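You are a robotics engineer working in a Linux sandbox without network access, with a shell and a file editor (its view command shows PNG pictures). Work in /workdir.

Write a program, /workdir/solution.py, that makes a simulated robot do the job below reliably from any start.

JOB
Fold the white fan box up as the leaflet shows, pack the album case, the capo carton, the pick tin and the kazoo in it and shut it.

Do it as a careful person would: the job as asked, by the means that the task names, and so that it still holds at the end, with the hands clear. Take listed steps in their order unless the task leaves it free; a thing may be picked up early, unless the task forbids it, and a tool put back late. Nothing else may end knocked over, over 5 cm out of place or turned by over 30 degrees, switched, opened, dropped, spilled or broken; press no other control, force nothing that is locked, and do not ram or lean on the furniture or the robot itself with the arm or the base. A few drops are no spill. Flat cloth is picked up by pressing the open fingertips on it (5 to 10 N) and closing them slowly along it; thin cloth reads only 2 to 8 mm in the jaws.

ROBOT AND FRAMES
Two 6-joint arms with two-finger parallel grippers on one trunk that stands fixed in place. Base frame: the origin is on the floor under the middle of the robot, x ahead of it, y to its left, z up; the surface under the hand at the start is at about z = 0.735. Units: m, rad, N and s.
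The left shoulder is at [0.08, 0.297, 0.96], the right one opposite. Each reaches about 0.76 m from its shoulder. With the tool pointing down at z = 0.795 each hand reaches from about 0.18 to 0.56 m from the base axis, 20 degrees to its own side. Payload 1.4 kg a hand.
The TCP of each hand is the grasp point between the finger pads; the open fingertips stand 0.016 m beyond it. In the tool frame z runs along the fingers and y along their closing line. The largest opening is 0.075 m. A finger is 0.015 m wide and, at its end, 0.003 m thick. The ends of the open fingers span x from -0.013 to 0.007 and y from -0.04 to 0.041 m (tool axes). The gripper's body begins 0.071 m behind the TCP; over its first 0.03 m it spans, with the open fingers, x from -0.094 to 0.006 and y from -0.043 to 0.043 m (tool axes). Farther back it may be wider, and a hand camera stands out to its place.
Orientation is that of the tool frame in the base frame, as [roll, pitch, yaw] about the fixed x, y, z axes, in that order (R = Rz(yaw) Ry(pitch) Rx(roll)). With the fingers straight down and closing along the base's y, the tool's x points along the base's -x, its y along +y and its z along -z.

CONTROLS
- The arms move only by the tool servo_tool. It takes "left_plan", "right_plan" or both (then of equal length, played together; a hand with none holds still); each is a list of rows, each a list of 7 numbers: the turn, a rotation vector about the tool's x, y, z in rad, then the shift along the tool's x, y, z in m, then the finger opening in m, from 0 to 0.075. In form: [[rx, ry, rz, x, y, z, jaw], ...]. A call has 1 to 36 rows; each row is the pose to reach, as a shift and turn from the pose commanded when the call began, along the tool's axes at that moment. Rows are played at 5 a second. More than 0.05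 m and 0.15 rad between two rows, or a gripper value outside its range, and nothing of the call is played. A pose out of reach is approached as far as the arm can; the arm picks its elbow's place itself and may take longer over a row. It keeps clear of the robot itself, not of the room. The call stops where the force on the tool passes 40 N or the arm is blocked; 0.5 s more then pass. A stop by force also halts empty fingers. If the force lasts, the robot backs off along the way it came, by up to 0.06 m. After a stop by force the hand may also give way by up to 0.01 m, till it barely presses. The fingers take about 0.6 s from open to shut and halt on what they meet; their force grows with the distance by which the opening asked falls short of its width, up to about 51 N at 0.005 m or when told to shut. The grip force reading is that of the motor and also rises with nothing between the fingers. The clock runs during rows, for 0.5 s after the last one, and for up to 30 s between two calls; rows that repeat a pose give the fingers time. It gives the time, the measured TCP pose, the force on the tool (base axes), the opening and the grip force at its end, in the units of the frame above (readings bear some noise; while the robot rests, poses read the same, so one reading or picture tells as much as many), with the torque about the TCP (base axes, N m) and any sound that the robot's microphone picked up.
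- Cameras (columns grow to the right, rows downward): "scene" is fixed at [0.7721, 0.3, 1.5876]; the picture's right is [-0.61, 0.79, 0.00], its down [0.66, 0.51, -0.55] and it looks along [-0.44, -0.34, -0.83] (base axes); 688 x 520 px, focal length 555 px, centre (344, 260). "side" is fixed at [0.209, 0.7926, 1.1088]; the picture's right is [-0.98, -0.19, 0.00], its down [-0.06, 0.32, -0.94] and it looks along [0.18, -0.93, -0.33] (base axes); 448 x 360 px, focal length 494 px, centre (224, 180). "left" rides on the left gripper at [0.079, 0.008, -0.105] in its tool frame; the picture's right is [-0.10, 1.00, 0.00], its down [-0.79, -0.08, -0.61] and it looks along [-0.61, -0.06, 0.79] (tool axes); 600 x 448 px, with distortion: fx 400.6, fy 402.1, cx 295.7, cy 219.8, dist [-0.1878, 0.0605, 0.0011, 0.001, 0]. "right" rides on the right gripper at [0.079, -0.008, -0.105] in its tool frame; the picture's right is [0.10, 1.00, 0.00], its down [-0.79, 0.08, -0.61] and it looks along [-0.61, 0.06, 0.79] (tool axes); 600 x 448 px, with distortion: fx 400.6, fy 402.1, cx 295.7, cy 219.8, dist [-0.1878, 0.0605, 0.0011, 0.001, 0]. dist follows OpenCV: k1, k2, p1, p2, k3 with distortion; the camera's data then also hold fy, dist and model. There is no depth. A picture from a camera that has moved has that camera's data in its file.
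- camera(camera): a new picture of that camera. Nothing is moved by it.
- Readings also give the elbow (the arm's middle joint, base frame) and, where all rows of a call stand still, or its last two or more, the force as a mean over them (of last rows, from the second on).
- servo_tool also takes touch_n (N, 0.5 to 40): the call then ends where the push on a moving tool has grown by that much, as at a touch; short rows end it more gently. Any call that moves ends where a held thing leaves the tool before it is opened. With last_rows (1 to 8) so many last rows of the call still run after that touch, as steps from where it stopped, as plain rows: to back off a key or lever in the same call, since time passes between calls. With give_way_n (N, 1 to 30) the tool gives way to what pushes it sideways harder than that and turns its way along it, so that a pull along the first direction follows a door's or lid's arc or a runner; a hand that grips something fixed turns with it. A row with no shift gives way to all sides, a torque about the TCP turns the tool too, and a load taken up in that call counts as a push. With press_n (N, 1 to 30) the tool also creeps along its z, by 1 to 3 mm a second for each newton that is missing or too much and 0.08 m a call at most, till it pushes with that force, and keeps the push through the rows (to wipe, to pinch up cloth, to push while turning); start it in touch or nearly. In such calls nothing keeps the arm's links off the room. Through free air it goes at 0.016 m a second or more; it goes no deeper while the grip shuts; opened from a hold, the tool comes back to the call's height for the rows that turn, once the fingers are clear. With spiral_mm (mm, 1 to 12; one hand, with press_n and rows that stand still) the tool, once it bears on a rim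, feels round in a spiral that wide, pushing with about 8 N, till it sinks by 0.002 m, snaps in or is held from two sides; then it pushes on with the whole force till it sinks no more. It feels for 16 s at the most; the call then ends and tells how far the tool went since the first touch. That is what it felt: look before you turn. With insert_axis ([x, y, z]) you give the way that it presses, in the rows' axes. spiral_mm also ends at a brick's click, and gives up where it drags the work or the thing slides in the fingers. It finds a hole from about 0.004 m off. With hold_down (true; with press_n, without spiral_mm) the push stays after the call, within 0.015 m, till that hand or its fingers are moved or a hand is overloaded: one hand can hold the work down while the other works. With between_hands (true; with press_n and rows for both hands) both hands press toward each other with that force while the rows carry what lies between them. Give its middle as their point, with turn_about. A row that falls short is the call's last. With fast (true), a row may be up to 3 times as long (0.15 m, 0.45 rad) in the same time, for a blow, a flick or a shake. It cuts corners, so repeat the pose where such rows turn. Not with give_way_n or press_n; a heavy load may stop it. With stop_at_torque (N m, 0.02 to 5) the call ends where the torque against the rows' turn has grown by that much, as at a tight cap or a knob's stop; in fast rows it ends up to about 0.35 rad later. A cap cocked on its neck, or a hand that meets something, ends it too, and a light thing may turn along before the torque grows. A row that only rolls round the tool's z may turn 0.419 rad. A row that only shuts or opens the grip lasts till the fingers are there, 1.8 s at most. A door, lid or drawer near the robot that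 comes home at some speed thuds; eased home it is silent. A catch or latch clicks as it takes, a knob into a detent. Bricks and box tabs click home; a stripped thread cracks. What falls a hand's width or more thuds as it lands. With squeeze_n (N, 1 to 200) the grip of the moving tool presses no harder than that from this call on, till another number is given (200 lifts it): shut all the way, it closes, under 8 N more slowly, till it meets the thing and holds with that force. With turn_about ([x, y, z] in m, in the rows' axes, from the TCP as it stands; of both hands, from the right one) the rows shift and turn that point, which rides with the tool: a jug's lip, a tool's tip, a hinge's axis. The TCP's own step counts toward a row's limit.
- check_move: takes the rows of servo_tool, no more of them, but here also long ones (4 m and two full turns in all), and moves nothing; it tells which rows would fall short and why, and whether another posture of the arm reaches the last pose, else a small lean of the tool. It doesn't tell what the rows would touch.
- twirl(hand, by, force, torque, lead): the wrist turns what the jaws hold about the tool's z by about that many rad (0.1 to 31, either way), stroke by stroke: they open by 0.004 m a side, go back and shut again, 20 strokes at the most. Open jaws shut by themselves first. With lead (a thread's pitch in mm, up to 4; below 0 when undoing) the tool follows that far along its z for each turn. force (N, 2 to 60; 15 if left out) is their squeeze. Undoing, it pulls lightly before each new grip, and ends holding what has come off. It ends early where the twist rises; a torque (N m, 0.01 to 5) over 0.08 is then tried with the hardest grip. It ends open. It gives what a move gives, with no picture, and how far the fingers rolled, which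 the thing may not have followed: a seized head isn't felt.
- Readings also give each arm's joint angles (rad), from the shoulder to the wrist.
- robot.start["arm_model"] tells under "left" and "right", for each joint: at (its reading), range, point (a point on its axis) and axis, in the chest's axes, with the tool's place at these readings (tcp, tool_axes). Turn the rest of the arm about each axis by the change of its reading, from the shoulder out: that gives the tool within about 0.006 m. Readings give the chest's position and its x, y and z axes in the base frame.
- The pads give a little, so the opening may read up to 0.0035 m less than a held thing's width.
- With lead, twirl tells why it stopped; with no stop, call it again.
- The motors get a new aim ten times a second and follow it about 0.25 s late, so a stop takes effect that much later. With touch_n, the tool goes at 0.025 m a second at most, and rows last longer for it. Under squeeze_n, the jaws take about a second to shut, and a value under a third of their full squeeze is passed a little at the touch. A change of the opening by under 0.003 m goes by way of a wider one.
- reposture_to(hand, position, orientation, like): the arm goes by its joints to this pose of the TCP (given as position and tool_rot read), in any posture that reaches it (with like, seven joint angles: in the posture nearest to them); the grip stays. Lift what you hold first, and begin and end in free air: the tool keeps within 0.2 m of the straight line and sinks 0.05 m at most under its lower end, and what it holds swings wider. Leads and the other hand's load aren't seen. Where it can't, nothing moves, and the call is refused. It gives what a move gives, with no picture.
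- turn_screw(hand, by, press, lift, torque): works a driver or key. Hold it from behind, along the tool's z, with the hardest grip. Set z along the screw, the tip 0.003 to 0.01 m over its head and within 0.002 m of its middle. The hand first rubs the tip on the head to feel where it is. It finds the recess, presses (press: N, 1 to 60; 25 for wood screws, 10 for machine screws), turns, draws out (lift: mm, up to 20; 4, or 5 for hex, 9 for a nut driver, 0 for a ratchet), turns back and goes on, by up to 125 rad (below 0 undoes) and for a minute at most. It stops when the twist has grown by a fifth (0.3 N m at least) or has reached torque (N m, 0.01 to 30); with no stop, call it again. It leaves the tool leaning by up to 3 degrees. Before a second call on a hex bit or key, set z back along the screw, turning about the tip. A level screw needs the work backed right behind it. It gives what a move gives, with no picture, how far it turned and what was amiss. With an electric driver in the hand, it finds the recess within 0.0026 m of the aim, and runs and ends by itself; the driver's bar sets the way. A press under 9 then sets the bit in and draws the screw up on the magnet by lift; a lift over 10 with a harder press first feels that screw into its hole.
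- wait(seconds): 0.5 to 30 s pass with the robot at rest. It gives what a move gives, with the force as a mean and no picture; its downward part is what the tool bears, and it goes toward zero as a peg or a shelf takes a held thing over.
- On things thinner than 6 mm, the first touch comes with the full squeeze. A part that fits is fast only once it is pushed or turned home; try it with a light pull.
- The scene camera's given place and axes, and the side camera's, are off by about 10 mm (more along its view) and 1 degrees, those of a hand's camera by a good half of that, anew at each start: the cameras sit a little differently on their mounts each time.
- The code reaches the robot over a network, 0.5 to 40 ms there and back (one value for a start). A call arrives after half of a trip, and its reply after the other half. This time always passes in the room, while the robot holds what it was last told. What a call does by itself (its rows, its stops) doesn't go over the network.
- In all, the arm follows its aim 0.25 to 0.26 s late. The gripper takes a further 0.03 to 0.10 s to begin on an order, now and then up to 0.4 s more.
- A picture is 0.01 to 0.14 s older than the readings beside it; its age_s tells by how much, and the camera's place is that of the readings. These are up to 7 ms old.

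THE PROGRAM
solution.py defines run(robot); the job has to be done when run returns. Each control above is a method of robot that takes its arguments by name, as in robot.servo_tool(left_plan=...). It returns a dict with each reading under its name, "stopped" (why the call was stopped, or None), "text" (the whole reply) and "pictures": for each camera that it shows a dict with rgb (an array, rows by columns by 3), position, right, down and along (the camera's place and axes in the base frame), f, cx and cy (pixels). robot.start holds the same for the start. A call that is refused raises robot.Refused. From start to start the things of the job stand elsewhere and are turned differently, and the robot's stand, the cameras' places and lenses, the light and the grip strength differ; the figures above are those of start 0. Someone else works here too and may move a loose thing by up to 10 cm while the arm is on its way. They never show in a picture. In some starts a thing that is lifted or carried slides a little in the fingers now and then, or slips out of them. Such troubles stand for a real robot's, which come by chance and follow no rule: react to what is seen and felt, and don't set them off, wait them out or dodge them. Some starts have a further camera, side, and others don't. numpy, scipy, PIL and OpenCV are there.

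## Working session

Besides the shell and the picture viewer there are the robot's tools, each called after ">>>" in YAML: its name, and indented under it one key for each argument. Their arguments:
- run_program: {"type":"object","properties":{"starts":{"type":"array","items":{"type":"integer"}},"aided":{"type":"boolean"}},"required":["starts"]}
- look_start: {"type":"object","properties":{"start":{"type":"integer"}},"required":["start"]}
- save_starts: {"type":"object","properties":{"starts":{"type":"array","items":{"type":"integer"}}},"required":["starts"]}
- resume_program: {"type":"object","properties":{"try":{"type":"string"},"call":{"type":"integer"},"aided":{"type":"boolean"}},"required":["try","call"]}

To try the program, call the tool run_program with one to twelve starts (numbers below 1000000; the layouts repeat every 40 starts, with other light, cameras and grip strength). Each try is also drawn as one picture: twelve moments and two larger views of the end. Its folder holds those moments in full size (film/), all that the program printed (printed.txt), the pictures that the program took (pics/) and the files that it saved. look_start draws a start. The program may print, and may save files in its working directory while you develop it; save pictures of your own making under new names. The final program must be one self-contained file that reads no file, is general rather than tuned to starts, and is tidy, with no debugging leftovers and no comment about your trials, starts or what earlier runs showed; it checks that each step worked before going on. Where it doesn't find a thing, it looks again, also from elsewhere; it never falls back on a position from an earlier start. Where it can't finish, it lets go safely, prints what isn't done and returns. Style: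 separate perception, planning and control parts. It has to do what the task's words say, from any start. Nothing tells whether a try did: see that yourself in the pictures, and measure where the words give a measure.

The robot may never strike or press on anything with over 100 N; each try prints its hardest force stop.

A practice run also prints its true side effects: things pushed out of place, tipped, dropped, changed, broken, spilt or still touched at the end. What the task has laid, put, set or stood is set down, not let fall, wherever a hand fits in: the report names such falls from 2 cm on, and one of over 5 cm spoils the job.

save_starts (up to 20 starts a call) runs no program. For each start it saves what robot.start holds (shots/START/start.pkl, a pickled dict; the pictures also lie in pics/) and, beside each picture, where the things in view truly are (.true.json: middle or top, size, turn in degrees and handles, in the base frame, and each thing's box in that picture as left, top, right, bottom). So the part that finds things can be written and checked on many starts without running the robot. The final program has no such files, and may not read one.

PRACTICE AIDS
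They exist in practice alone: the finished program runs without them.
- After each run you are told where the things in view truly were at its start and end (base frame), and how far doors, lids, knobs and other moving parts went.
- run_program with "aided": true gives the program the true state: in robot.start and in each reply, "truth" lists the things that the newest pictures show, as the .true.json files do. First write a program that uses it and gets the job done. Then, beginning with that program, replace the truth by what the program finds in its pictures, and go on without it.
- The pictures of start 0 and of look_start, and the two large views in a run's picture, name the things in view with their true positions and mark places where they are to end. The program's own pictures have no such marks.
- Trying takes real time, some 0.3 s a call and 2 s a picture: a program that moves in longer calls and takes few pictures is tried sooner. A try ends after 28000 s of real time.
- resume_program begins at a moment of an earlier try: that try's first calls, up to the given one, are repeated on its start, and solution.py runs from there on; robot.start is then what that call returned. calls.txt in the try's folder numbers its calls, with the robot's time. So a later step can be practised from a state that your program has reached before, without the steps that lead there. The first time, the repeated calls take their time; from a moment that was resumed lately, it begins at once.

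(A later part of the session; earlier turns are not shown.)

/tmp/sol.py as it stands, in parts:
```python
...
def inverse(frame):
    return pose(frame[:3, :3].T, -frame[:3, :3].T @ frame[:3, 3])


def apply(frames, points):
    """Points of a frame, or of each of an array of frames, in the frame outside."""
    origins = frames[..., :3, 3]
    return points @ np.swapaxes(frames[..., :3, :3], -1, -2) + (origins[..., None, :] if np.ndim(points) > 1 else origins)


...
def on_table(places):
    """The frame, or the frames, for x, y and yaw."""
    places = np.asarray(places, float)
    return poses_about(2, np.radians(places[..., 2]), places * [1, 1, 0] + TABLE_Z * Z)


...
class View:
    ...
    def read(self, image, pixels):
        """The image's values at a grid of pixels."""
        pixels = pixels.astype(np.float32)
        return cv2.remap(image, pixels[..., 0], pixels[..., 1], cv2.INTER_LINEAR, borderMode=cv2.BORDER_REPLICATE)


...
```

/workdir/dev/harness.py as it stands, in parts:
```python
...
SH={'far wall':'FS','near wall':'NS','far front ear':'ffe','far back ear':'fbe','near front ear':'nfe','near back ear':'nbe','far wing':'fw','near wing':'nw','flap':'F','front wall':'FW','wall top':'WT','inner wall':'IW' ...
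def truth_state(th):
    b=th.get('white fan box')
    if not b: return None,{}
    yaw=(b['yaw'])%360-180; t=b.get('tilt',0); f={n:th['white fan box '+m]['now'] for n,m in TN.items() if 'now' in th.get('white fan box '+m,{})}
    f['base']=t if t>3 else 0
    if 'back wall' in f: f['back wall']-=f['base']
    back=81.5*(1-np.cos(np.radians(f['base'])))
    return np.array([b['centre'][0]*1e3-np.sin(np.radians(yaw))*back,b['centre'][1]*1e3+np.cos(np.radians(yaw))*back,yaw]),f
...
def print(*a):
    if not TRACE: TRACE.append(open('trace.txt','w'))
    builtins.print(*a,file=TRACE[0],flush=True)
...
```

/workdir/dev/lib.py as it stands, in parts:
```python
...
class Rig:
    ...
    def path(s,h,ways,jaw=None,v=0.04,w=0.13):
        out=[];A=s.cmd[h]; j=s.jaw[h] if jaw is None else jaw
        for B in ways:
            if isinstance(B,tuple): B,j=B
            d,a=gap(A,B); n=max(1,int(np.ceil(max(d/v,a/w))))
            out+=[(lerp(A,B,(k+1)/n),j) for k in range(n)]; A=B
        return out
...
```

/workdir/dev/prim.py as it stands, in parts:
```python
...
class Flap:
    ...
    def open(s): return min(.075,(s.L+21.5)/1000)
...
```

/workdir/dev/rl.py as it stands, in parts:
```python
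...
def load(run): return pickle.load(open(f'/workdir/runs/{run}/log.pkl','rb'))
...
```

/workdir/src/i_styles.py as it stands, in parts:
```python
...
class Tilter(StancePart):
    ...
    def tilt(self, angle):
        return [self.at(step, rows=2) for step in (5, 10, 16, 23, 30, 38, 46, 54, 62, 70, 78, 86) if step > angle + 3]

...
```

View /workdir/dev/v/a.png

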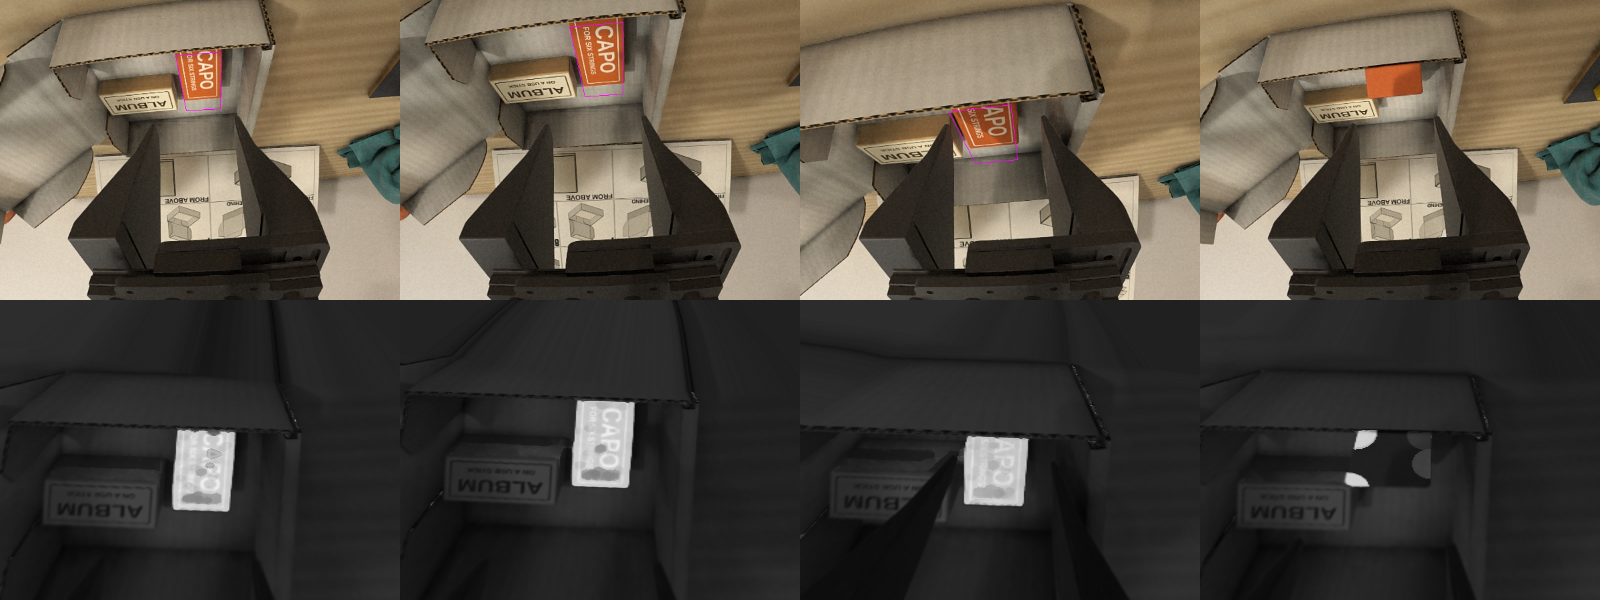

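```bash
cd /workdir; grep -n "^def \|^class \|^    def " src/e_vision.py src/c_box.py src/f_room.py src/a_geometry.py | cut -c1-150; sed -n '/^def free_pixels/,/^def /p' src/e_vision.py; grep -n "hidden\|Hidden" src/*.py; sed -n '/^def panel_frames/,$p' src/c_box.py
```

```text
src/e_vision.py:8:def tool_reading(reply, hand):
src/e_vision.py:13:class View:
src/e_vision.py:16:    def __init__(self, camera, picture, readings):
src/e_vision.py:33:    def pixels(self, points):
src/e_vision.py:45:    def inside(self, pixels, border=4):
src/e_vision.py:48:    def read(self, image, pixels):
src/e_vision.py:58:class Edges:
src/e_vision.py:69:    def __len__(self):
src/e_vision.py:72:    def only(self, keep):
src/e_vision.py:76:def project_edges(view, eye, points, outwards, tangents, kinds, lines, owners, spacing):
src/e_vision.py:94:def edge_profiles(view, edges, reach, open_pixels=None):
src/e_vision.py:119:def nearest_steps(strength, likeness, tolerance):
src/e_vision.py:130:def best_deviation(likeness, weights, start, gains, random):
src/e_vision.py:168:def panel_samples(panel):
src/e_vision.py:183:def card_on_rays(frames, eye, points):
src/e_vision.py:198:def box_edges(view, eye, box, folds, names=PANEL_NAMES):
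src/e_vision.py:232:class Belief:
src/e_vision.py:235:    def __init__(self, spreads):
src/e_vision.py:241:    def __getitem__(self, name):
src/e_vision.py:244:    def spread(self, name):
src/e_vision.py:247:    def loosen(self, name, spread):
src/e_vision.py:251:    def fade(self, name, kept, spread):
src/e_vision.py:259:    def reset(self, name, value, spread):
src/e_vision.py:263:    def copy(self):
src/e_vision.py:268:    def assuming(self, parts):
src/e_vision.py:275:    def root(self):
src/e_vision.py:278:    def updated(self, slopes, residuals, precisions):
src/e_vision.py:289:def first_belief():
src/e_vision.py:308:def joint_errors(belief, posture):
src/e_vision.py:314:def true_posture(belief, hand, readings):
src/e_vision.py:318:def readings_for(belief, posture):
src/e_vision.py:324:def camera_pose(belief, view):
src/e_vision.py:333:def box_frame(belief):
src/e_vision.py:337:def fold_angles(belief):
src/e_vision.py:341:def turning_slope(edges, point, axis):
src/e_vision.py:346:def camera_slopes(belief, view, edges, with_joints=True):
src/e_vision.py:359:def box_slopes(belief, view, edges):
src/e_vision.py:377:def finger_edges(belief, view):
src/e_vision.py:400:def hand_outline(opening):
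src/e_vision.py:405:def free_pixels(belief, view, margin=None):
src/e_vision.py:425:def card_pixels(belief, view):
src/e_vision.py:437:def colour_odds(beliefs, view):
src/e_vision.py:455:def unmasked(edges, view, free):
src/e_vision.py:459:def fit_edges(view, prior, start, model, free, random, search_rounds=2):
src/c_box.py:12:class Panel:
src/c_box.py:22:    def __post_init__(self):
src/c_box.py:31:    def covers(self, points, margin=0.0):
src/c_box.py:34:    def mirrored(self, across_u, names):
src/c_box.py:43:def symmetric(half):
src/c_box.py:48:def make_panels():
src/c_box.py:81:def panel_frames(box, folds):
src/c_box.py:90:def lineage(name):
src/c_box.py:95:def outline_samples(outline, spacing):
src/c_box.py:108:def card_points(folds, left_out=()):
src/f_room.py:12:def sampled(view, eye, image, free, points):
src/f_room.py:21:def outline_contrast(view, eye, image, free, rim, outwards, places, width):
src/f_room.py:32:def search_outline(view, eye, image, free, rim, outwards, middle, spans):
src/f_room.py:43:def search_box(belief, view, middle, spans):
src/f_room.py:57:def search_board(belief, view):
src/f_room.py:66:def grown(cells, distance):
src/f_room.py:71:class Room:
src/f_room.py:74:    def __init__(self, belief, views, board):
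src/f_room.py:104:    def thing_distance(self, points):
src/f_room.py:110:    def is_open(self, points):
src/f_room.py:114:    def clearance(self, points):
src/f_room.py:120:    def ground(self, point):
src/a_geometry.py:28:class Unfinished(Exception):
src/a_geometry.py:32:def sin(degrees):
src/a_geometry.py:36:def cos(degrees):
src/a_geometry.py:40:def angle_of(x, y):
src/a_geometry.py:44:def wrap(degrees, period=360):
src/a_geometry.py:48:def length(vector):
src/a_geometry.py:52:def unit(vector):
src/a_geometry.py:56:def cross(a, b):
src/a_geometry.py:60:def rotation(vector):
src/a_geometry.py:70:def rotation_vector(matrix):
src/a_geometry.py:74:def turn(axis, degrees):
src/a_geometry.py:78:def pose(matrix=np.eye(3), position=(0, 0, 0)):
src/a_geometry.py:84:def poses_about(axis, angles, position=(0, 0, 0)):
src/a_geometry.py:96:def inverse(frame):
src/a_geometry.py:100:def apply(frames, points):
src/a_geometry.py:106:def within(frames, points):
src/a_geometry.py:111:def shifted(frame, shift):
src/a_geometry.py:116:def hinged(point, axis, degrees):
src/a_geometry.py:122:def on_table(places):
src/a_geometry.py:128:def place_of(frame):
src/a_geometry.py:133:def between(first, second, share):
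src/a_geometry.py:138:def separation(first, second):
src/a_geometry.py:144:def corners(low, high):
src/a_geometry.py:148:def block_distance(points, low, high):
src/a_geometry.py:154:def grid(*axes):
def free_pixels(belief, view, margin=None):
    """1 where no part of the robot stands in the picture, within a margin of pixels, else 0."""
    to_camera = inverse(camera_pose(belief, view))
    mask = np.ones((view.height, view.width), np.float32)
    pieces = [] if view.camera in HANDS else [corners(*MOUNTING_PLATE)]
    for hand in HANDS:
        links = true_posture(belief, hand, view.joints[hand]).links
        pieces += [apply(links["tool"], piece) for piece in hand_outline(view.openings[hand])]
        if hand != view.camera:
            pieces += [apply(links[link], corners(low, high)) for link, low, high in ARM_BLOCKS]
    for piece in pieces:
        local = apply(to_camera, piece)
        local = local[local[:, 2] > 20]
        if len(local) > 2:
            outline = np.clip(view.pixels(local), -3000, 3000).astype(np.int32)
            cv2.fillConvexPoly(mask, cv2.convexHull(outline), 0)
    margin = margin or (10 if view.camera in HANDS else 5)
    return cv2.erode(mask, np.ones((2 * margin + 1,) * 2))


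def card_pixels(belief, view):
src/e_vision.py:219:    hidden, _ = card_on_rays(frames, eye[:3, 3], points - 0.5 * outwards)
src/e_vision.py:224:    shown = ~hidden
src/n_pack.py:48:        # It was let go of in the box and lies nowhere else, so it's hidden in there.
def panel_frames(box, folds):
    """Where each panel is, for the box frame and the fold angles by name."""
    frames = {"": box}
    for name, panel in PANELS.items():
        frames[name] = frames[panel.parent] @ hinged(panel.pivot, panel.axis, folds.get(name, 0.0))
    del frames[""]
    return frames


def lineage(name):
    """The panels whose folding moves this one."""
    return [name] + lineage(PANELS[name].parent) if name else []


def outline_samples(outline, spacing):
    """Points along a closed outline, their outward normals and the number of the side of each."""
    points, normals, sides = [], [], []
    for number, (start, end) in enumerate(zip(outline, np.roll(outline, -1, 0))):
        count = int(length(end - start) / spacing)
        direction = unit(end - start)
        for share in (np.arange(count) + 0.5) / max(count, 1):
            points.append([*(start + share * (end - start)), 0])
            normals.append([direction[1], -direction[0], 0])
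            sides.append(number)
    return np.array(points), np.array(normals), np.array(sides)


def card_points(folds, left_out=()):
    """Points on the edges of the panels, in the box frame, but for those that turn with the ones left out."""
    return np.vstack([apply(frame, RIMS[name]) for name, frame in panel_frames(np.eye(4), folds).items()
                      if not set(left_out) & set(lineage(name))])


RIMS = {name: np.vstack([outline_samples(panel.outline, 20)[0], np.pad(panel.outline, ((0, 0), (0, 1)))])
        for name, panel in PANELS.items()}
```

```bash
cd /workdir; sed -n 183,197p src/e_vision.py; sed -n 425,436p src/e_vision.py; sed -n 100,123p src/f_room.py; cat src/g_tracker.py
```

```text
def card_on_rays(frames, eye, points):
    """Which sight lines meet card before their point, and which behind it."""
    before, behind = np.zeros((2, len(points)), bool)
    reach = np.linalg.norm(points - eye, axis=1)
    for name, frame in frames.items():
        back = inverse(frame)
        start, ends = apply(back, eye), apply(back, points)
        with np.errstate(divide="ignore", invalid="ignore"):
            share = np.nan_to_num((CARD / 2 - start[2]) / (ends[:, 2] - start[2]), posinf=-1, neginf=-1)
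        meets = (share > 0) & PANELS[name].covers(start + share[:, None] * (ends - start))
        before |= meets & ((1 - share) * reach > 0.5)
        behind |= meets & (share > 1)
    return before, behind


def card_pixels(belief, view):
    """1 where the box should show in the picture, else 0."""
    to_camera = inverse(camera_pose(belief, view))
    mask = np.zeros((view.height, view.width), np.uint8)
    for name, frame in panel_frames(box_frame(belief), fold_angles(belief)).items():
        local = apply(to_camera @ frame, PANEL_SAMPLES[name][0][PANEL_SAMPLES[name][2] < len(PANELS[name].outline)] + CARD / 2 * Z)
        local = local[local[:, 2] > 20]
        if len(local) > 2:
            cv2.fillPoly(mask, [np.clip(view.pixels(local), -3000, 3000).round().astype(np.int32)], 1)
    return mask


        things = cv2.morphologyEx(things, cv2.MORPH_OPEN, np.ones((7, 7)))
        self.distances = CELL * (cv2.distanceTransform(1 - things, cv2.DIST_L2, 3).clip(0, 99)
                                 - cv2.distanceTransform(things, cv2.DIST_L2, 3))

    def thing_distance(self, points):
        """How far points are from the other things, which are low or lean back."""
        rows = np.clip((points[..., 0] - MAP_X[0]) / CELL + 0.5, 0, len(MAP_X) - 1).astype(int)
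        columns = np.clip((points[..., 1] - MAP_Y[0]) / CELL + 0.5, 0, len(MAP_Y) - 1).astype(int)
        return self.distances[rows, columns] + 0.3 * (points[..., 2] - TABLE_Z)

    def is_open(self, points):
        """Whether points are over the table, where none of the other things stands."""
        return (self.thing_distance(points) > 0) & (points[..., 0] > self.edge)

    def clearance(self, points):
        """How far points are from the board, its goods and the other things."""
        local = within(self.board, points)
        return np.minimum.reduce([self.thing_distance(points), block_distance(local, BOARD_LOW, BOARD_HIGH),
                                  block_distance(local, *GOODS_ZONE)])

    def ground(self, point):
        """The height of the board or the table under a point."""
        on_board = (np.abs(apply(inverse(self.board), point)[:2]) < BOARD_HIGH[:2]).all()
        return TABLE_Z + BOARD_HIGH[2] * on_board
from g_goods import *
# ======================================================================================================================
# Perception: keeping track of the box
# ======================================================================================================================

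GOOD_FIT, SURE_FIT = 0.5, 0.62


class Tracker:
    """Holds what is believed about the box, the arms and the cameras, and corrects it by pictures."""

    def __init__(self):
        self.belief = first_belief()
        self.random = np.random.default_rng(0)
        self.last_joints = {hand: np.zeros(6) for hand in HANDS}
        self.locked = ()

    @property
    def box(self):
        return box_frame(self.belief)

    @property
    def folds(self):
        return fold_angles(self.belief)

    def expect(self, folds):
        """Takes note of angles and their spreads, by name, that folds should have now."""
        self.belief = self.belief.assuming(folds)

    def lock(self, folds):
        """Takes note of folds that can't change any more."""
        self.expect({name: (angle, 0.3) for name, angle in folds.items()})
        self.locked = tuple(folds)

    def unsettle(self, shift=3.0, turn_by=1.0, folds=1.0):
        """Takes note that the box was touched."""
        self.belief.loosen("box", [shift, shift, turn_by])
        for name, angle in self.folds.items():
            if abs(angle) > 5 and name not in self.locked:
                self.belief.loosen(name, folds)

    def note_posture(self, view):
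        if view.camera in HANDS:
            joints = view.joints[view.camera]
            kept = np.exp(-(length(joints - self.last_joints[view.camera]) / 0.7) ** 2)
            self.belief.fade(view.camera + " slack", min(kept, 0.95), SLACK)
            self.last_joints[view.camera] = joints

    def fit_box(self, prior, view):
        """The belief after one picture, the log odds that the picture supports it, and the share of matched edges."""
        free = free_pixels(prior, view)

        def model(belief):
            edges = unmasked(box_edges(view, camera_pose(belief, view), box_frame(belief), fold_angles(belief)), view, free)
            return edges, box_slopes(belief, view, edges)

        belief, edges, matched = fit_edges(view, prior, prior, model, free, self.random)
        odds = 2 * edges.weights @ (matched - 0.42 * edges.chances)
        surprise = length(np.linalg.solve(prior.root(), belief.mean - prior.mean)) ** 2 / 2
        return belief, odds - surprise, edges.weights @ matched / (edges.weights @ edges.chances + 2)

    def best_fit(self, prior, views, states):
        """The belief after pictures, for the state of the folds that they support most; None if they support none.

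        The first state is the likeliest.
        """
        results = []
        for number, state in enumerate(states):
            belief, supports = prior.assuming(state), []
            for view in views:
                fitted, odds, share = self.fit_box(belief, view)
                if share > GOOD_FIT and odds > 0:
                    belief, supports = fitted, supports + [odds]
            if supports:
                results.append((belief, sum(supports) - 2.0 * (number > 0)))
        if len(results) < 2:
            return results[0][0] if results else None
        beliefs, totals = zip(*results)
        return beliefs[np.argmax(totals + 0.7 * sum(colour_odds(beliefs, view) for view in views))]

    def correct(self, views, doubts=()):
        """Corrects the belief by pictures of one moment. Doubts are other states of the folds that may be the case.

        Returns whether a picture showed the box near where it was expected.
        """
        for view in views:
            self.note_posture(view)
        prior = self.belief
        expected = {name: (prior[name][0], prior.spread(name)[0]) for doubt in doubts for name in doubt}
        states = [{**expected, **doubt} for doubt in ({}, *doubts)]
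        fitted = self.best_fit(prior, views, states)
        if fitted is None:
            return False
        if doubts:
            # With the box in its place, the states are compared on equal terms.
            placed = fitted.copy()
            placed.covariance += 0.03 * prior.covariance
            fitted = self.best_fit(placed, views, states) or fitted
        self.belief = fitted
        return True

    def search(self, view, middle, spans, doubts=()):
        """Looks for the box within spans in x, y and yaw around a place, with its folds as expected or as doubted."""
        finds = []
        for state in ({}, *doubts):
            prior = self.belief.assuming(state)
            place, contrast = search_box(prior, view, middle, spans)
            prior.reset("box", place, [12, 12, 3])
            fitted, odds, share = self.fit_box(prior, view)
            if contrast > 0.2 and share > SURE_FIT and odds > 6:
                finds.append((odds, fitted["box"]))
        if finds:
            self.belief.reset("box", max(finds, key=lambda find: find[0])[1], [8, 8, 2])
        return bool(finds) and self.correct([view], doubts)

    def gauge(self, view):
        """Corrects the belief by a hand's picture, allowing for an arm that stands much farther off than most do."""
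        self.fit_fingers(view)
        wide, joints = self.belief.copy(), self.belief.parts[view.camera + " joints"]
        wide.covariance[joints, joints] *= 4
        if self.fit_box(wide, view)[1] > self.fit_box(self.belief, view)[1] + 6:
            self.belief = wide
        return self.correct([view])

    def fit_fingers(self, view):
        """Corrects the mount of a hand's camera by the outlines of the open fingers."""
        belief, edges, matched = fit_edges(view, self.belief, self.belief, lambda state: finger_edges(state, view),
                                           None, self.random)
        if edges.weights @ matched > GOOD_FIT * edges.weights @ edges.chances:
            self.belief = belief
```

```bash
cd /workdir; for s in 28 38; do echo == $s; sed -n '/^contents/,$p' runs/101_start$s/trace.txt | cut -c1-200; done; python dev/lc.py 101_start38 422 445 | cut -c1-260
```

```text
== 28
contents @461 t1121
 [463] l albu 0.33 e[ -7  -9 -17] inbox[  7 -42  13   2] tilt0
 [463] l capo 0.67 e[  6 -25  -8] inbox[-30  32  14 -90] tilt0
 [463] l pick unseen inbox[-46 -34  12   0] tilt0
 [463] l kazo 0.59 e[ -8 -25   4] inbox[54  1 15 -4] tilt0
 [464] l pick 0.34 e[ -8 -12   5] inbox[-46 -34  12   0] tilt0
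lid @464 t1125
   Tucker-l(f-1 l18) LidPusher-r(f-1 l10)
  interrupted: the right hand has slipped
 [482] sc+l+r LOST box [ 417 -129  -18] e[-28.7 -36.1 -14.5] BW=89/76 L=92/27 F=87/57 fbe=82/91 fw=90/76 nbe=83/90
 [485] sc+l+r LOST box [ 417 -129  -18] e[-28.7 -36.1 -14.5] 
 [494] r box [ 436 -106   -6] e[-10.2 -12.6  -2.3] BW=46/45 L=19/20 F=65/58 fbe=77/86 fw=78/76 nbe=75/85
 [498] l+r box [ 436 -107   -6] e[-10.1 -13.7  -2.4] F=59/58
   Tucker-l(f-1 l10) LidPusher-r(f-1 l20)
  interrupted: the right hand has slipped
 [513] sc+l+r LOST box [ 436 -107   -6] e[-24.1 -41.7  -8.4] BW=89/76 L=92/27 F=87/61 fbe=77/91 fw=90/76 nbe=75/88
 [516] sc+l+r LOST box [ 436 -107   -6] e[-24.1 -41.7  -8.4] 
 [521] sc box [ 454 -109    1] e[ -6.4 -42.8  -1.5] BW=48/45 L=33/20 F=66/63 fbe=78/86 fw=86/76 nbe=78/86 nw=83/88
 [525] l+r LOST box [ 454 -109    1] e[ -6.4 -42.8  -1.5] 
 [528] sc+l+r box [ 457 -107   -2] e[ -2.7 -41.4  -4.5] L=30/20 F=61/63
   Tucker-l(f-1 l26) LidPusher-r(f-1 l30)
  interrupted: the left hand has slipped
EXC Unfinished("the step with the lid didn't succeed") ['step:75', 'insist:38']
end @ 536
== 38
contents @417 t1025
 [419] l albu unseen inbox[  7 -40  13   3] tilt0
 [419] l capo 0.64 e[ 2  0 -6] inbox[-42  27  14 -89] tilt0
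 [419] l pick unseen inbox[-43 -33  12   0] tilt0
 [419] l kazo 0.67 e[-3 11  6] inbox[53 -9 15 -3] tilt0
 [422] r albu 0.76 e[-5 15  5] inbox[  7 -40  13   3] tilt0
 [422] r pick 0.75 e[-5  6  2] inbox[-43 -33  12   0] tilt0
lid @422 t1036
  carry to [ 395. -145.    0.]
 [428] r box [ 393 -143    0] e[-4.6  5.7  1.3] nbe=83/88
   Tucker-l(f-1 l18) LidPusher-r(f-1 l20)
  interrupted: the right hand has slipped
 [447] sc+l+r LOST box [ 393 -145    0] e[-10.9 -41.7  -5.9] BW=89/90 L=92/26 F=87/76 fbe=80/90 nbe=83/90 nw=90/82
 [450] sc+l+r LOST box [ 393 -145    0] e[-10.9 -41.7  -5.9] 
 [459] r box [399 -96   7] e[-4.8  8.3  0.8] BW=43/44 L=20/19 F=60/75 fw=83/89 nw=85/82
   Tucker-l(f-1 l10) LidPusher-r(f-1 l30)
  interrupted: the right hand has slipped
 [477] sc+l+r LOST box [398 -98   7] e[-19.6 -24.6  -2.2] BW=89/76 L=92/27 F=87/62 fbe=83/90 fw=90/89 nw=90/80
 [480] sc+l+r box [414 -82   9] e[-3.8 -9.4 -0.2] 
 [484] l+r LOST box [414 -82   9] e[-3.8 -9.4 -0.2] L=92/20
 [487] sc+l+r box [413 -67  11] e[-4.9  6.4  1.6] 
   Tucker-l(f-1 l26) LidPusher-r(f-1 l20)
  [494] ['shut_lid:290'] stopped in row 6 (left hand): the held thing left the tool; the commanded pose is now the measured one
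  interrupted: the left hand has slipped
EXC Unfinished("the step with the lid didn't succeed") ['step:75', 'insist:38']
end @ 498
423 shut_lid:281 t1041  L tip[-15. 546. 249.] aim[-13. 546. 249.] F[2. 1. 0.] w74.8 g0 R tip[-93. -27.  91.] aim[-92. -26.  91.] F[ 0. -1.  0.] w44.7 g0 | [ 363. -154.    7.] e [-2.  6.  1.]  
425 shut_lid:281 t1043  L tip[-13. 545. 249.] aim[-11. 545. 249.] F[ 0. -0. -0.] w74.8 g0 R tip[-91. -27.  19.] aim[-91. -26.  18.] F[-2. -1.  0.] w2.2 g54 | [ 363. -154.    7.] e [-4.  6.  1.] NS=91 nbe=88 
426 shut_lid:281 t1045  R tip[-58. -15.  19.] aim[-58. -15.  18.] F[-1.  1.  0.] w2.2 g54 | [ 398. -149.   -1.] e [-39.   1.   9.]  
427 shut_lid:281 t1047  L tip[-124.  533.  249.] aim[-121.  533.  249.] F[ 1.  0. -1.] w74.8 g0 R tip[-91. -26.  91.] aim[-92. -26.  91.] F[ 1.  0. -1.] w45.1 g0 | [ 398. -149.   -1.] e [-4.  5.  1.]  
429 shut_lid:282 t1053  R tip[   9. -288.  136.] aim[  11. -288.  139.] F[-1.  1. -0.] w2.2 g0 | [ 398. -149.   -1.] e [-5.  6.  1.]  
430 shut_lid:282 t1057  L tip[  5.  94. 111.] aim[  6.  95. 112.] F[0. 0. 0.] w11.4 g0 | [ 398. -149.   -1.] e [-5.  6.  1.]  
433 shut_lid:286 t1061  L tip[ 1. 81. 50.] aim[ 6. 81. 52.] F[-1.  3. 14.] w12.1 g4 R tip[   9. -280.   81.] aim[  11. -282.   82.] F[-0.  1.  1.] w2.2 g0 | [ 398. -150.   -1.] e [-5.  5.  1.] FW=90 
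434 shut_lid:288 t1068  R tip[  7. -40. 104.] aim[ 11. -37. 105.] F[-2. -6. 10.] w2.4 g1 | [ 398. -150.   -1.] e [-5.  5.  1.] WT=85 IW=94 BW=90 L=40 
435 shut_lid:290 t1071  L tip[  4. 114.  87.] aim[  6. 112.  89.] F[-2.  2. -0.] w1.1 g0 | [ 398. -147.    0.] e [-5.  2.  0.]  
436 shut_lid:291 t1072  R tip[ 11. -30.  99.] aim[ 11. -29.  96.] F[ 0. -2.  6.] w2.4 g1 | [ 402. -135.    0.] e [ -9. -10.   0.]  
437 shut_lid:295 t1073  L tip[ 5. 80. 90.] aim[ 6. 88. 89.] F[-1.  3.  1.] w1.1 g0 | [ 402. -135.    0.] e [ -9. -10.   0.] nw=84 
438 shut_lid:295 t1075  L tip[ 5. 77. 85.] aim[ 6. 80. 89.] F[-1.  6. -0.] w0.7 g0 | [ 402. -135.    0.] e [ -9. -10.   0.] F=76 
439 shut_lid:295 t1076  L tip[ 4. 74. 79.] aim[ 6. 72. 89.] F[-1.  8. -2.] w0.7 g0 | [ 402. -134.    0.] e [ -9. -11.   0.] F=86 
440 shut_lid:295 t1078  L tip[ 5. 73. 75.] aim[ 6. 71. 81.] F[ 0.  5. -1.] w0.7 g0 R tip[ 12. -27.  98.] aim[ 11. -25.  89.] F[-3. -8. 14.] w2.4 g2 | [ 403. -132.    1.] e [-10. -13.  -1.] F=93 
441 shut_lid:295 t1079  L tip[ 6. 63. 69.] aim[ 6. 71. 73.] F[ 2.  1. -1.] w0.9 g0 R tip[ 16. -19.  97.] aim[ 11. -22.  83.] F[-2. -9. 17.] w2.6 g2 | [ 404. -124.    3.] e [-11. -21.  -3.] F=119 
442 shut_lid:295 t1080  L tip[ 7. 59. 69.] aim[ 6. 71. 69.] F[2. 3. 1.] w1.5 g2 R tip[ 17. -17.  96.] aim[ 11. -19.  76.] F[ -4. -11.  21.] w2.6 g2 | [ 405. -122.    4.] e [-12. -23.  -4.] F=126 
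443 insist:30 t1084  L tip[-14. 101. 132.] aim[-10.  75. 153.] F[ 0.  4. -3.] w26.0 g0 R tip[ 17. -16.  96.] aim[ 11. -19.  76.] F[-3. -9. 21.] w2.6 g4 | [ 406. -121.    4.] e [-13. -24.  -4.] fbe=90 nbe=90 nw=82 F=70 
444 insist:30 t1088  L tip[-14.  84. 140.] aim[-10.  75. 153.] F[ 1.  0. -2.] w26.4 g0 R tip[  3. -50. 170.] aim[  1. -48. 171.] F[ 1.  0. -2.] w27.3 g0 | [ 404. -103.    6.] e [-11. -42.  -6.] F=76 L=26 
```

```bash
cd /workdir; cat > dev/t_hist.py <<'E'
"""t_hist.py names runs... : history of true angles (changes >1.5) at looks"""
import sys,pickle,glob; sys.path[:0]=['/workdir/src','/workdir/dev']; sys.dont_write_bytecode=True
from o_job import *
from harness import SH
names=[n for n in SH if SH[n] in sys.argv[1].split(',')]; after=sys.argv[2]
for a in sys.argv[3:]:
  for run in sorted(glob.glob(f'/workdir/runs/{a}')):
    try: L=pickle.load(open(run+'/log.pkl','rb'))
    except Exception: continue
    out=[]; last={}; on=False
    for c in L['calls']:
        at=''.join(c['at']).split(':')[0]; on|=at==after
        tf=c['truth'][1]
        if on and c['name']=='camera':
            ch=[f'{SH[n]}={tf[n]:.0f}' for n in names if n in tf and abs(tf[n]-last.get(n,0))>1.4 and tf[n]>50]
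            last.update({n:tf[n] for n in names if n in tf and abs(tf[n]-last.get(n,0))>1.4})
            if ch: out.append(f"{c['n']}{at[:6]}:"+','.join(ch))
    if out: print(run[14:],' '.join(out))
E
python dev/t_hist.py FS,NS,fw,nw tilt_tray '097*' '099*' '100*' '101*'
```

```text
097_start1 218tilt_t:FS=89,NS=89 226tilt_t:FS=92 263check_:nw=67 273check_:nw=88 304check_:fw=66 313check_:fw=90
097_start13 214tilt_t:FS=89,NS=89 278check_:nw=67 288check_:nw=85 329check_:fw=66 338check_:fw=90 457shut_l:nw=88
097_start19 194tilt_t:FS=89,NS=89 234check_:nw=67 244check_:nw=88 286check_:fw=66 295check_:fw=91
097_start2 245tilt_t:FS=89,NS=89 261stand_:NS=90 293check_:nw=67 303check_:nw=88 358check_:fw=66 385check_:fw=89
097_start3 201tilt_t:FS=89,NS=89 248check_:nw=67 258check_:nw=87 299check_:fw=66 326check_:fw=88
097_start5 198tilt_t:FS=89,NS=89 244check_:nw=66 254check_:nw=89 285check_:fw=67 294check_:fw=90
097_start6 217tilt_t:FS=89,NS=89 225tilt_t:FS=92 263check_:nw=68 279check_:nw=87 318check_:fw=66 345check_:fw=89 367check_:FS=90
097_start7 213tilt_t:FS=89,NS=89 233tilt_t:FS=91 277check_:nw=67 287check_:nw=89 379check_:fw=67 406check_:fw=91 430check_:fw=79
101_start12 213tilt_t:FS=89,NS=89
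101_start19 225tilt_t:FS=89,NS=89 272check_:nw=67 281check_:nw=89 317check_:fw=68 345check_:fw=91
101_start26 250tilt_t:FS=89,NS=89 296check_:nw=66 306check_:nw=90 337check_:fw=66 346check_:fw=90 363check_:fw=85
101_start27 187tilt_t:FS=89,NS=89 229check_:nw=66 245check_:nw=85 297check_:fw=66 306check_:fw=89 418shut_l:nw=88
101_start28 223tilt_t:FS=89,NS=89 241tilt_t:NS=91 252tilt_t:NS=89 284check_:nw=67 294check_:nw=83 302check_:nw=88 365check_:fw=66 374check_:fw=89 390check_:fw=78 396check_:fw=77
101_start35 218tilt_t:FS=89,NS=89
101_start38 217tilt_t:FS=89,NS=89 266check_:nw=67 276check_:nw=86 307check_:fw=66 316check_:fw=90 428shut_l:NS=91 445insist:nw=82 475insist:nw=80
101_start39 240tilt_t:FS=89,NS=89 280check_:nw=66 290check_:nw=87 325check_:fw=65 353check_:fw=89
```

```bash
cd /workdir; sed -n '/^flap/,/^album/p' runs/101_start28/trace.txt | cut -c1-200; python dev/lc.py 101_start28 375 397 | cut -c1-230;  python dev/lc.py 101_start26 347 364 | cut -c1-230
```

```text
flap @375 t928
   Lifter-r(f1 l10)
 [385] sc+r box [ 421 -131  -19] e[ -9.8 -11.3  -1.9] F=9/10
 [391] sc+r box [ 421 -130  -19] e[ -9.5 -11.   -1.8] F=24/26 fw=87/78
 [397] sc+r box [ 421 -130  -19] e[-10.3  -9.7  -1.8] F=38/39
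   Bender-r(f1 l10)
 [405] sc+r box [ 417 -128  -18] e[ -9.8 -10.7  -2.4] F=65/66 fw=82/77
tray @405 t998
   Leveller-l(f-1 l18)
 [411] sc+l box [ 418 -129  -18] e[-10.  -10.7  -2.4] T=0/0 BW=32/31
album case @411 t1012
376 lift:29 t933  L tip[-318.  444.  254.] aim[-318.  445.  249.] F[-1.  0. -0.] w1.4 g0 R tip[  34. -310.   75.] aim[  36. -311.   76.] F[ 2. -0. -1.] w68.0 g0 | [ 430. -125.  -17.] e [-10. -10.  -2.]  
378 land_beside_edge:43 t936  L tip[-318.  444.  254.] aim[-319.  445.  249.] F[1. 0. 0.] w1.4 g0 R tip[  31. -300.    5.] aim[  36. -302.    5.] F[0. 1. 7.] w67.8 g0 | [ 430. -125.  -17.] e [-10. -11.  -3.]  
379 lift_flat:52 t939  R tip[  30. -301.   -0.] aim[  36. -302.    3.] F[ 0. -1. 19.] w58.1 g2 | [ 430. -125.  -17.] e [-10. -11.  -3.]  
380 lift_flat:54 t940  R tip[  31. -300.    0.] aim[  36. -301.    1.] F[-0. -7. 24.] w55.5 g13 | [ 430. -124.  -17.] e [-10. -12.  -3.] F=2 
381 lift_flat:59 t946  R tip[  31. -302.   11.] aim[  36. -296.   15.] F[-0. -5. 15.] w40.6 g10 | [ 430. -124.  -17.] e [-10. -12.  -3.] F=32 
382 lift:34 t948  R tip[  35. -310.   77.] aim[  36. -311.   76.] F[ 0. -0. -0.] w67.7 g0 | [ 430. -120.  -17.] e [-10. -16.  -3.] F=10 
383 check_panel:21 t950  | [ 430. -120.  -17.] e [-10. -16.  -3.]  
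386 lift_further:65 t955  L tip[-311.  444.  254.] aim[-312.  444.  249.] F[-0. -0. -0.] w1.4 g0 R tip[  33. -303.    0.] aim[  36. -307.    3.] F[-1. -4. 16.] w51.0 g8 | [ 430. -121.  -17.] e [-10. -10.  -2.]  
387 lift_further:68 t960  R tip[  34. -300.   16.] aim[  36. -301.   17.] F[-2. -2. 12.] w39.5 g6 | [ 430. -121.  -17.] e [-10. -10.  -2.] F=54 
388 lift:34 t962  R tip[  37. -310.   76.] aim[  36. -311.   76.] F[ 1. -0. -1.] w68.5 g0 | [ 430. -119.  -17.] e [-10. -12.  -2.] fw=78 F=26 
389 check_panel:21 t964  R tip[  37. -310.   77.] aim[  36. -311.   76.] F[ 0.  1. -2.] w68.5 g0 | [ 430. -119.  -17.] e [-10. -12.  -2.]  
392 lift_further:65 t970  L tip[-311.  443.  254.] aim[-311.  443.  249.] F[-1.  0.  0.] w1.4 g0 R tip[  32. -303.    2.] aim[  36. -306.    3.] F[ 1. -2. 14.] w44.8 g5 | [ 431. -120.  -17.] e [-10. -10.  -2.] F=29 
393 lift_further:68 t975  R tip[  33. -297.   14.] aim[  36. -299.   16.] F[-3. -1. 12.] w33.8 g10 | [ 431. -120.  -17.] e [-10. -10.  -2.] F=75 
394 lift:34 t978  R tip[  35. -311.   76.] aim[  36. -311.   76.] F[-1.  1. -1.] w67.8 g0 | [ 431. -120.  -17.] e [-10. -10.  -2.] F=39 
395 check_panel:21 t980  | [ 431. -120.  -17.] e [-10. -10.  -2.]  
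348 lift:29 t854  L tip[-458.  144.  248.] aim[-453.  146.  249.] F[-0.  0. -1.] w2.9 g0 R tip[  36. -311.   75.] aim[  36. -311.   76.] F[ 1.  0. -0.] w68.0 g0 | [525. -21. -40.] e [ 3. 11.  1.]  
350 land_beside_edge:43 t856  L tip[-458.  144.  248.] aim[-453.  145.  249.] F[-1. -0.  0.] w2.9 g0 R tip[  32. -304.    4.] aim[  36. -302.    5.] F[-1.  1.  5.] w68.0 g0 | [525. -21. -40.] e [ 3. 10.  1.]  
351 land_beside_edge:43 t858  R tip[  32. -303.    4.] aim[  36. -300.    5.] F[1. 0. 6.] w68.0 g0 | [525. -21. -40.] e [ 3. 10.  1.]  
352 lift_flat:52 t861  R tip[  31. -305.    1.] aim[  36. -304.    3.] F[-0. -1. 20.] w58.6 g5 | [523. -25. -40.] e [ 5. 14.  1.]  
353 lift_flat:54 t862  R tip[  31. -305.    2.] aim[  36. -304.    1.] F[-0. -8. 23.] w57.1 g9 | [523. -25. -40.] e [ 5. 14.  1.] F=4 
354 lift_flat:59 t868  R tip[  31. -305.   12.] aim[  36. -300.   15.] F[-2. -3. 16.] w40.3 g12 | [524. -23. -40.] e [ 4. 12.  1.] F=30 
355 lift:34 t870  R tip[  36. -311.   76.] aim[  36. -311.   76.] F[1. 1. 0.] w68.3 g0 | [525. -21. -40.] e [ 3. 10.  1.] F=10 
356 check_panel:21 t872  | [525. -21. -40.] e [ 3. 10.  1.]  
359 lift_further:65 t877  L tip[-457.  146.  248.] aim[-452.  148.  249.] F[1. 0. 0.] w2.9 g0 R tip[  32. -305.    2.] aim[  36. -307.    3.] F[ 1. -4. 17.] w49.0 g12 | [525. -20. -40.] e [ 2. 10.  1.]  
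360 lift_further:68 t884  R tip[  33. -298.   17.] aim[  36. -301.   18.] F[-1.  0. 13.] w38.0 g5 | [526. -18. -40.] e [1. 8. 1.] F=51 
361 lift:34 t887  R tip[  37. -311.   75.] aim[  36. -311.   76.] F[ 1.  2. -0.] w67.9 g0 | [531. -14. -40.] e [-4.  4.  1.] nbe=83 fw=85 F=22 
362 check_panel:21 t889  | [531. -14. -40.] e [-4.  4.  1.]  
```

```bash
cd /workdir; python - <<'E'
import sys,pickle,glob; sys.path[:0]=['/workdir/src','/workdir/dev']; sys.dont_write_bytecode=True
from o_job import *
for run in sorted(glob.glob('runs/097*')+glob.glob('runs/101*')):
    L=pickle.load(open(run+'/log.pkl','rb')); out=[]
    tr=open(run+'/trace.txt').read()
    C=L['calls']
    for i,c in enumerate(C):
        if c['name']=='wait' and c['at'] and c['at'][0].startswith('overfold'):
            tf=c['truth'][1]; n=max(('far wing','near wing'),key=lambda n:tf[n]); h='right' if c['r']['right_position'][2]<c['r']['left_position'][2] else 'left'
            out.append(f"{n[0]}{h[0]} {C[i-1]['truth'][1][n]:.0f}>{tf[n]:.0f}>{C[i+1]['truth'][1][n]:.0f}>{C[i+2]['truth'][1][n]:.0f} w{c['r'][h+'_width']*1e3:.0f} g{c['r'][h+'_grip_force']:.0f}")
    if out: print(run[5:],' | '.join(out), re.findall(r'Overfolder-(\S+ \S+)',tr))
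E
grep -n "wing" src/c_box.py
```

```text
097_start1 nr 148>148>88>88 w19 g0 | fr 152>152>90>90 w24 g0 ['r(f-1 l20)', 'r(f1 l0)']
097_start13 nr 143>144>85>85 w18 g1 | fr 152>152>90>90 w25 g0 ['r(f-1 l-10)', 'r(f-1 l10)']
097_start19 nr 149>149>88>88 w18 g0 | fr 154>154>91>91 w24 g0 ['r(f-1 l-10)', 'r(f-1 l10)']
097_start2 nr 148>148>88>88 w18 g0 | fr 150>150>89>89 w23 g0 ['r(f-1 l-10)', 'r(f-1 l10)']
097_start3 nr 148>148>87>87 w19 g0 | fr 150>150>88>88 w24 g0 ['r(f-1 l-10)', 'r(f1 l20)']
097_start5 nr 151>151>89>89 w18 g0 | fr 152>152>90>90 w24 g0 ['r(f-1 l-10)', 'r(f-1 l10)']
097_start6 nr 148>148>87>87 w17 g0 | fr 151>151>89>89 w24 g0 ['r(f-1 l-10)', 'r(f-1 l10)']
097_start7 nr 150>150>89>89 w20 g0 | fr 154>154>91>91 w28 g0 ['r(f1 l20)', 'r(f1 l0)']
101_start19 nr 150>150>89>89 w18 g0 | fr 154>154>91>91 w24 g0 ['r(f-1 l-10)', 'r(f-1 l10)']
101_start26 nr 153>153>90>90 w20 g0 | fr 153>153>90>90 w24 g0 ['r(f-1 l10)', 'r(f1 l0)']
101_start27 nr 144>144>85>85 w18 g0 | fr 151>151>89>89 w24 g0 ['r(f-1 l0)', 'r(f-1 l10)']
101_start28 nr 141>141>83>83 w18 g1 | nr 148>148>88>88 w17 g0 | fr 150>150>89>89 w24 g0 ['r(f-1 l-10)', 'r(f1 l0)']
101_start38 nr 146>146>86>86 w18 g0 | fr 152>152>90>90 w24 g0 ['r(f-1 l-10)', 'r(f-1 l10)']
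101_start39 nr 147>147>87>87 w18 g0 | fr 151>151>89>89 w25 g0 ['r(f-1 l-10)', 'r(f-1 l10)']
57:    wing = Panel("far wing", "lid", (WING_CREASE, 0), (1, 0),
59:                  (104.7, -148.3), (94, -141.6), (WING_CREASE, -140.8)], ((8, "far wing"),))
60:    far_half = [side, front_ear, front_ear.mirrored(False, ("front", "back")), wing]
73:              ((0, "far wing"), (1, "lid"), (2, "near wing"), (3, "flap"))),
```

```bash
cd /workdir; python - <<'E'
import glob,re
for run in sorted(glob.glob('runs/097*')+glob.glob('runs/099*')+glob.glob('runs/100*')+glob.glob('runs/101*')):
    try: tr=open(run+'/trace.txt').read()
    except: continue
    first={}
    for m in re.finditer(r'\] \w (\w{4}) (.*?)inbox\[(.*?)\] tilt(\d+)',tr):
        first.setdefault(m.group(1),' '.join(m.group(3).split())+' '+' '.join(m.group(2).split()))
    if first: print(run[5:],' | '.join(f'{k[0]} {v}' for k,v in first.items()))
E
```

```text
097_start1 a 7 -35 13 -1 0.88 e[-5 -9 -5] | c -31 35 14 -90 0.95 e[ 12 -14 -2] | p -49 -33 12 -2 0.76 e[ -4 -10 -2] | k 53 -3 15 -2 0.69 e[ -3 -19 0]
097_start13 a 8 -35 13 0 0.87 e[-1 -2 -9] | c -35 31 14 -89 0.94 e[12 1 -1] | p -45 -29 12 0 0.82 e[-1 -3 0] | k 55 -1 15 1 0.76 e[ -1 -24 -1]
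097_start19 a 10 -42 13 -1 0.92 e[-12 -7 -2] | c -30 33 14 -90 0.92 e[ 7 -1 -1] | p -43 -37 12 0 0.76 e[-9 -2 -1] | k 62 0 15 -4 0.60 e[ -6 -18 0]
097_start3 a 8 -37 13 -1 0.89 e[-5 -7 -8] | c -31 34 14 -91 0.95 e[ 8 -4 -2] | p -46 -36 12 1 0.82 e[-8 -8 -2] | k 55 2 15 -1 0.74 e[ -5 -28 -1]
097_start5 a 8 -31 13 1 0.84 e[ 4 6 -4] | c -32 32 14 -91 0.96 e[10 7 0] | p -46 -32 12 0 0.79 e[1 2 1] | k 52 8 15 -3 0.70 e[ 2 -10 1]
097_start6 a 10 -36 13 -2 0.45 e[-1 -3 -7] | c -24 34 14 -90 0.71 e[-12 0 -2] | p -48 -32 12 -1 0.73 e[-5 -4 -6] | k 56 -6 15 -4 0.72 e[ -1 -17 0]
097_start7 a 9 -35 13 -1 0.77 e[-14 -5 1] | c -27 33 14 -90 0.90 e[-8 -9 -1]
101_start19 a 10 -38 13 -1 0.89 e[-12 -4 -6] | c -28 31 14 -92 0.96 e[ 1 1 -2] | p -44 -35 12 0 0.77 e[-10 -3 -1] | k 61 -2 15 -5 0.72 e[ -8 -16 -1]
101_start26 a 10 -45 14 -1 0.90 e[ 5 4 -5] | c -27 31 14 -90 0.96 e[14 5 0]
101_start27 a 11 -39 13 2 0.86 e[-5 -2 -9] | c -27 30 14 -90 0.84 e[-5 -1 -1] | p -46 -34 12 1 0.76 e[-9 1 3] | k 57 1 15 0 0.69 e[ -8 -21 -1]
101_start28 a 5 -44 14 -1 0.85 e[-12 -12 -6] | c -30 32 14 -91 0.92 e[ 8 -15 -3] | p -47 -33 12 -1 0.65 e[-10 -10 5] | k 54 1 15 -4 0.69 e[-13 -30 -2]
101_start38 a 6 -42 13 0 0.69 e[ 0 10 -5] | c -25 24 14 -90 0.81 e[ 0 1 -2] | p -42 -32 12 0 0.72 e[-2 3 -3] | k 53 -9 15 -3 0.73 e[-1 -9 0]
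101_start39 a 14 -41 13 0 0.86 e[-3 0 -6] | c -31 30 14 -90 0.77 e[24 4 0]
```

```bash
cd /workdir; sed -n '/^album/,/^contents/p' runs/101_start38/trace.txt | cut -c1-200; python - <<'E'
import sys,pickle; sys.path[:0]=['/workdir/src','/workdir/dev']; sys.dont_write_bytecode=True
from o_job import *
import harness
L=pickle.load(open('runs/101_start38/log.pkl','rb')); last=None
for l in L['looks']:
    if l['n']>370 and 'capo carton' in l['th']:
        tb=harness.truth_state(l['th'])[0]; q=apply(inverse(on_table(tb)),np.array(l['th']['capo carton']['centre'])*1e3).round()
        if last is None or np.abs(q-last).max()>2: print(l['n'],q,tb)
        last=q
E
python dev/lc.py 101_start38 404 417 | cut -c1-200
```

```text
album case @355 t886
 [357] l albu 0.64 e[-13   6   0]
 [357] l capo 0.69 e[-13   5   2]
 [357] l pick 0.67 e[-12   4   2]
 [357] l kazo 0.67 e[-12   2   1]
   l(f-1 l29 t0) l(f-1 l29 t6)
 [359] l albu 0.61 e[-9 13  5]
 [369] l albu 0.69 e[ 0 10 -5] inbox[  6 -42  13   0] tilt0
capo carton @369 t920
   l(f-1 l0 t0) l(f-1 l0 t-12)
 [373] l capo 0.92 e[-13   3   0]
 [381] l box [ 361 -156    9] e[-3.7  3.4  1.2] 
 [381] l capo 0.81 e[ 0  1 -2] inbox[-25  24  14 -90] tilt0
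   l(f-1 l8 t-6) l(f-1 l0 t-6)
 [383] l capo 0.89 e[3 2 0] inbox[-25  24  14 -90] tilt0
 [385] l capo 0.93 e[10  5  0] inbox[-25  24  14 -90] tilt0
 [393] l box [ 359 -152    9] e[-5.2  1.5  0.9] 
 [393] l capo 0.84 e[7 2 0] inbox[-42  28  14 -90] tilt0
pick tin @393 t969
   l(f-1 l29 t0) l(f-1 l29 t0)
 [405] l box [ 357 -148    9] e[-2.4  6.7  1.1] 
 [405] l pick 0.72 e[-2  3 -3] inbox[-42 -32  12   0] tilt0
kazoo @405 t998
   l(f-1 l29 t0) l(f-1 l29 t0)
 [407] l kazo 0.67 e[-12  10   1]
 [409] l kazo 0.67 e[-14   8   0]
 [417] l kazo 0.73 e[-1 -9  0] inbox[53 -9 15 -3] tilt0
contents @417 t1025
371 [100. 229.  20.] [ 367. -165.    8.]
377 [-25.  51.  84.] [ 367. -165.    8.]
381 [-25.  24.  14.] [ 365. -159.    8.]
389 [-47.  40.  78.] [ 365. -159.    8.]
393 [-42.  28.  14.] [ 364. -153.    8.]
404 set_down:151 t998  L tip[-43.  27. 116.] aim[-46.  29. 116.] F[ 2. -4. -0.] w51.9 g0 R tip[-128. -221.  247.] aim[-125. -224.  249.] F[ 0. -1. -0.] w30.1 g0 | [ 359. -155.    8.] e [0. 6. 1.]  
406 get_over:102 t1002  L tip[174. 268. 110.] aim[175. 265. 112.] F[-2.  1.  0.] w46.9 g0 R tip[-126. -222.  247.] aim[-124. -225.  249.] F[ 0.  0. -0.] w30.1 g0 | [ 359. -155.    8.] e [-2.  7.  1.] 
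408 get_over:109 t1004  L tip[173. 227.  53.] aim[173. 227.  54.] F[0. 1. 1.] w46.9 g0 | [ 359. -155.    8.] e [-2.  7.  1.]  
410 take_good:121 t1007  L tip[165. 211.   8.] aim[169. 209.  12.] F[-1. -0.  3.] w46.9 g0 | [ 359. -155.    8.] e [-2.  7.  1.]  
411 take_good:126 t1010  L tip[166. 211.   8.] aim[169. 209.  12.] F[-0.  0.  3.] w20.9 g16 | [ 359. -155.    8.] e [-2.  7.  1.]  
412 carry_good:133 t1016  L tip[ 56. -10.  74.] aim[ 56. -11.  77.] F[-1.  2. -1.] w20.9 g16 | [ 359. -155.    8.] e [-2.  7.  1.]  
414 carry_good:133 t1018  L tip[55. -9. 38.] aim[ 56. -11.  42.] F[-1.  0.  1.] w20.9 g16 R tip[-124. -220.  247.] aim[-121. -222.  249.] F[ 0. -1.  0.] w30.1 g0 | [ 359. -155.    8.] e [-4.  4.  1.] 
415 carry_good:133 t1021  L tip[ 56. -11.   5.] aim[ 57. -13.   6.] F[2. 0. 6.] w20.9 g16 R tip[-124. -220.  248.] aim[-121. -222.  249.] F[1. 1. 0.] w30.1 g0 | [ 359. -155.    8.] e [-4.  4.  1.]  
416 set_down:151 t1025  L tip[ 59.  57. 116.] aim[ 57.  56. 116.] F[ 2. -3. -0.] w26.8 g0 | [ 363. -154.    7.] e [-8.  3.  2.]  
```

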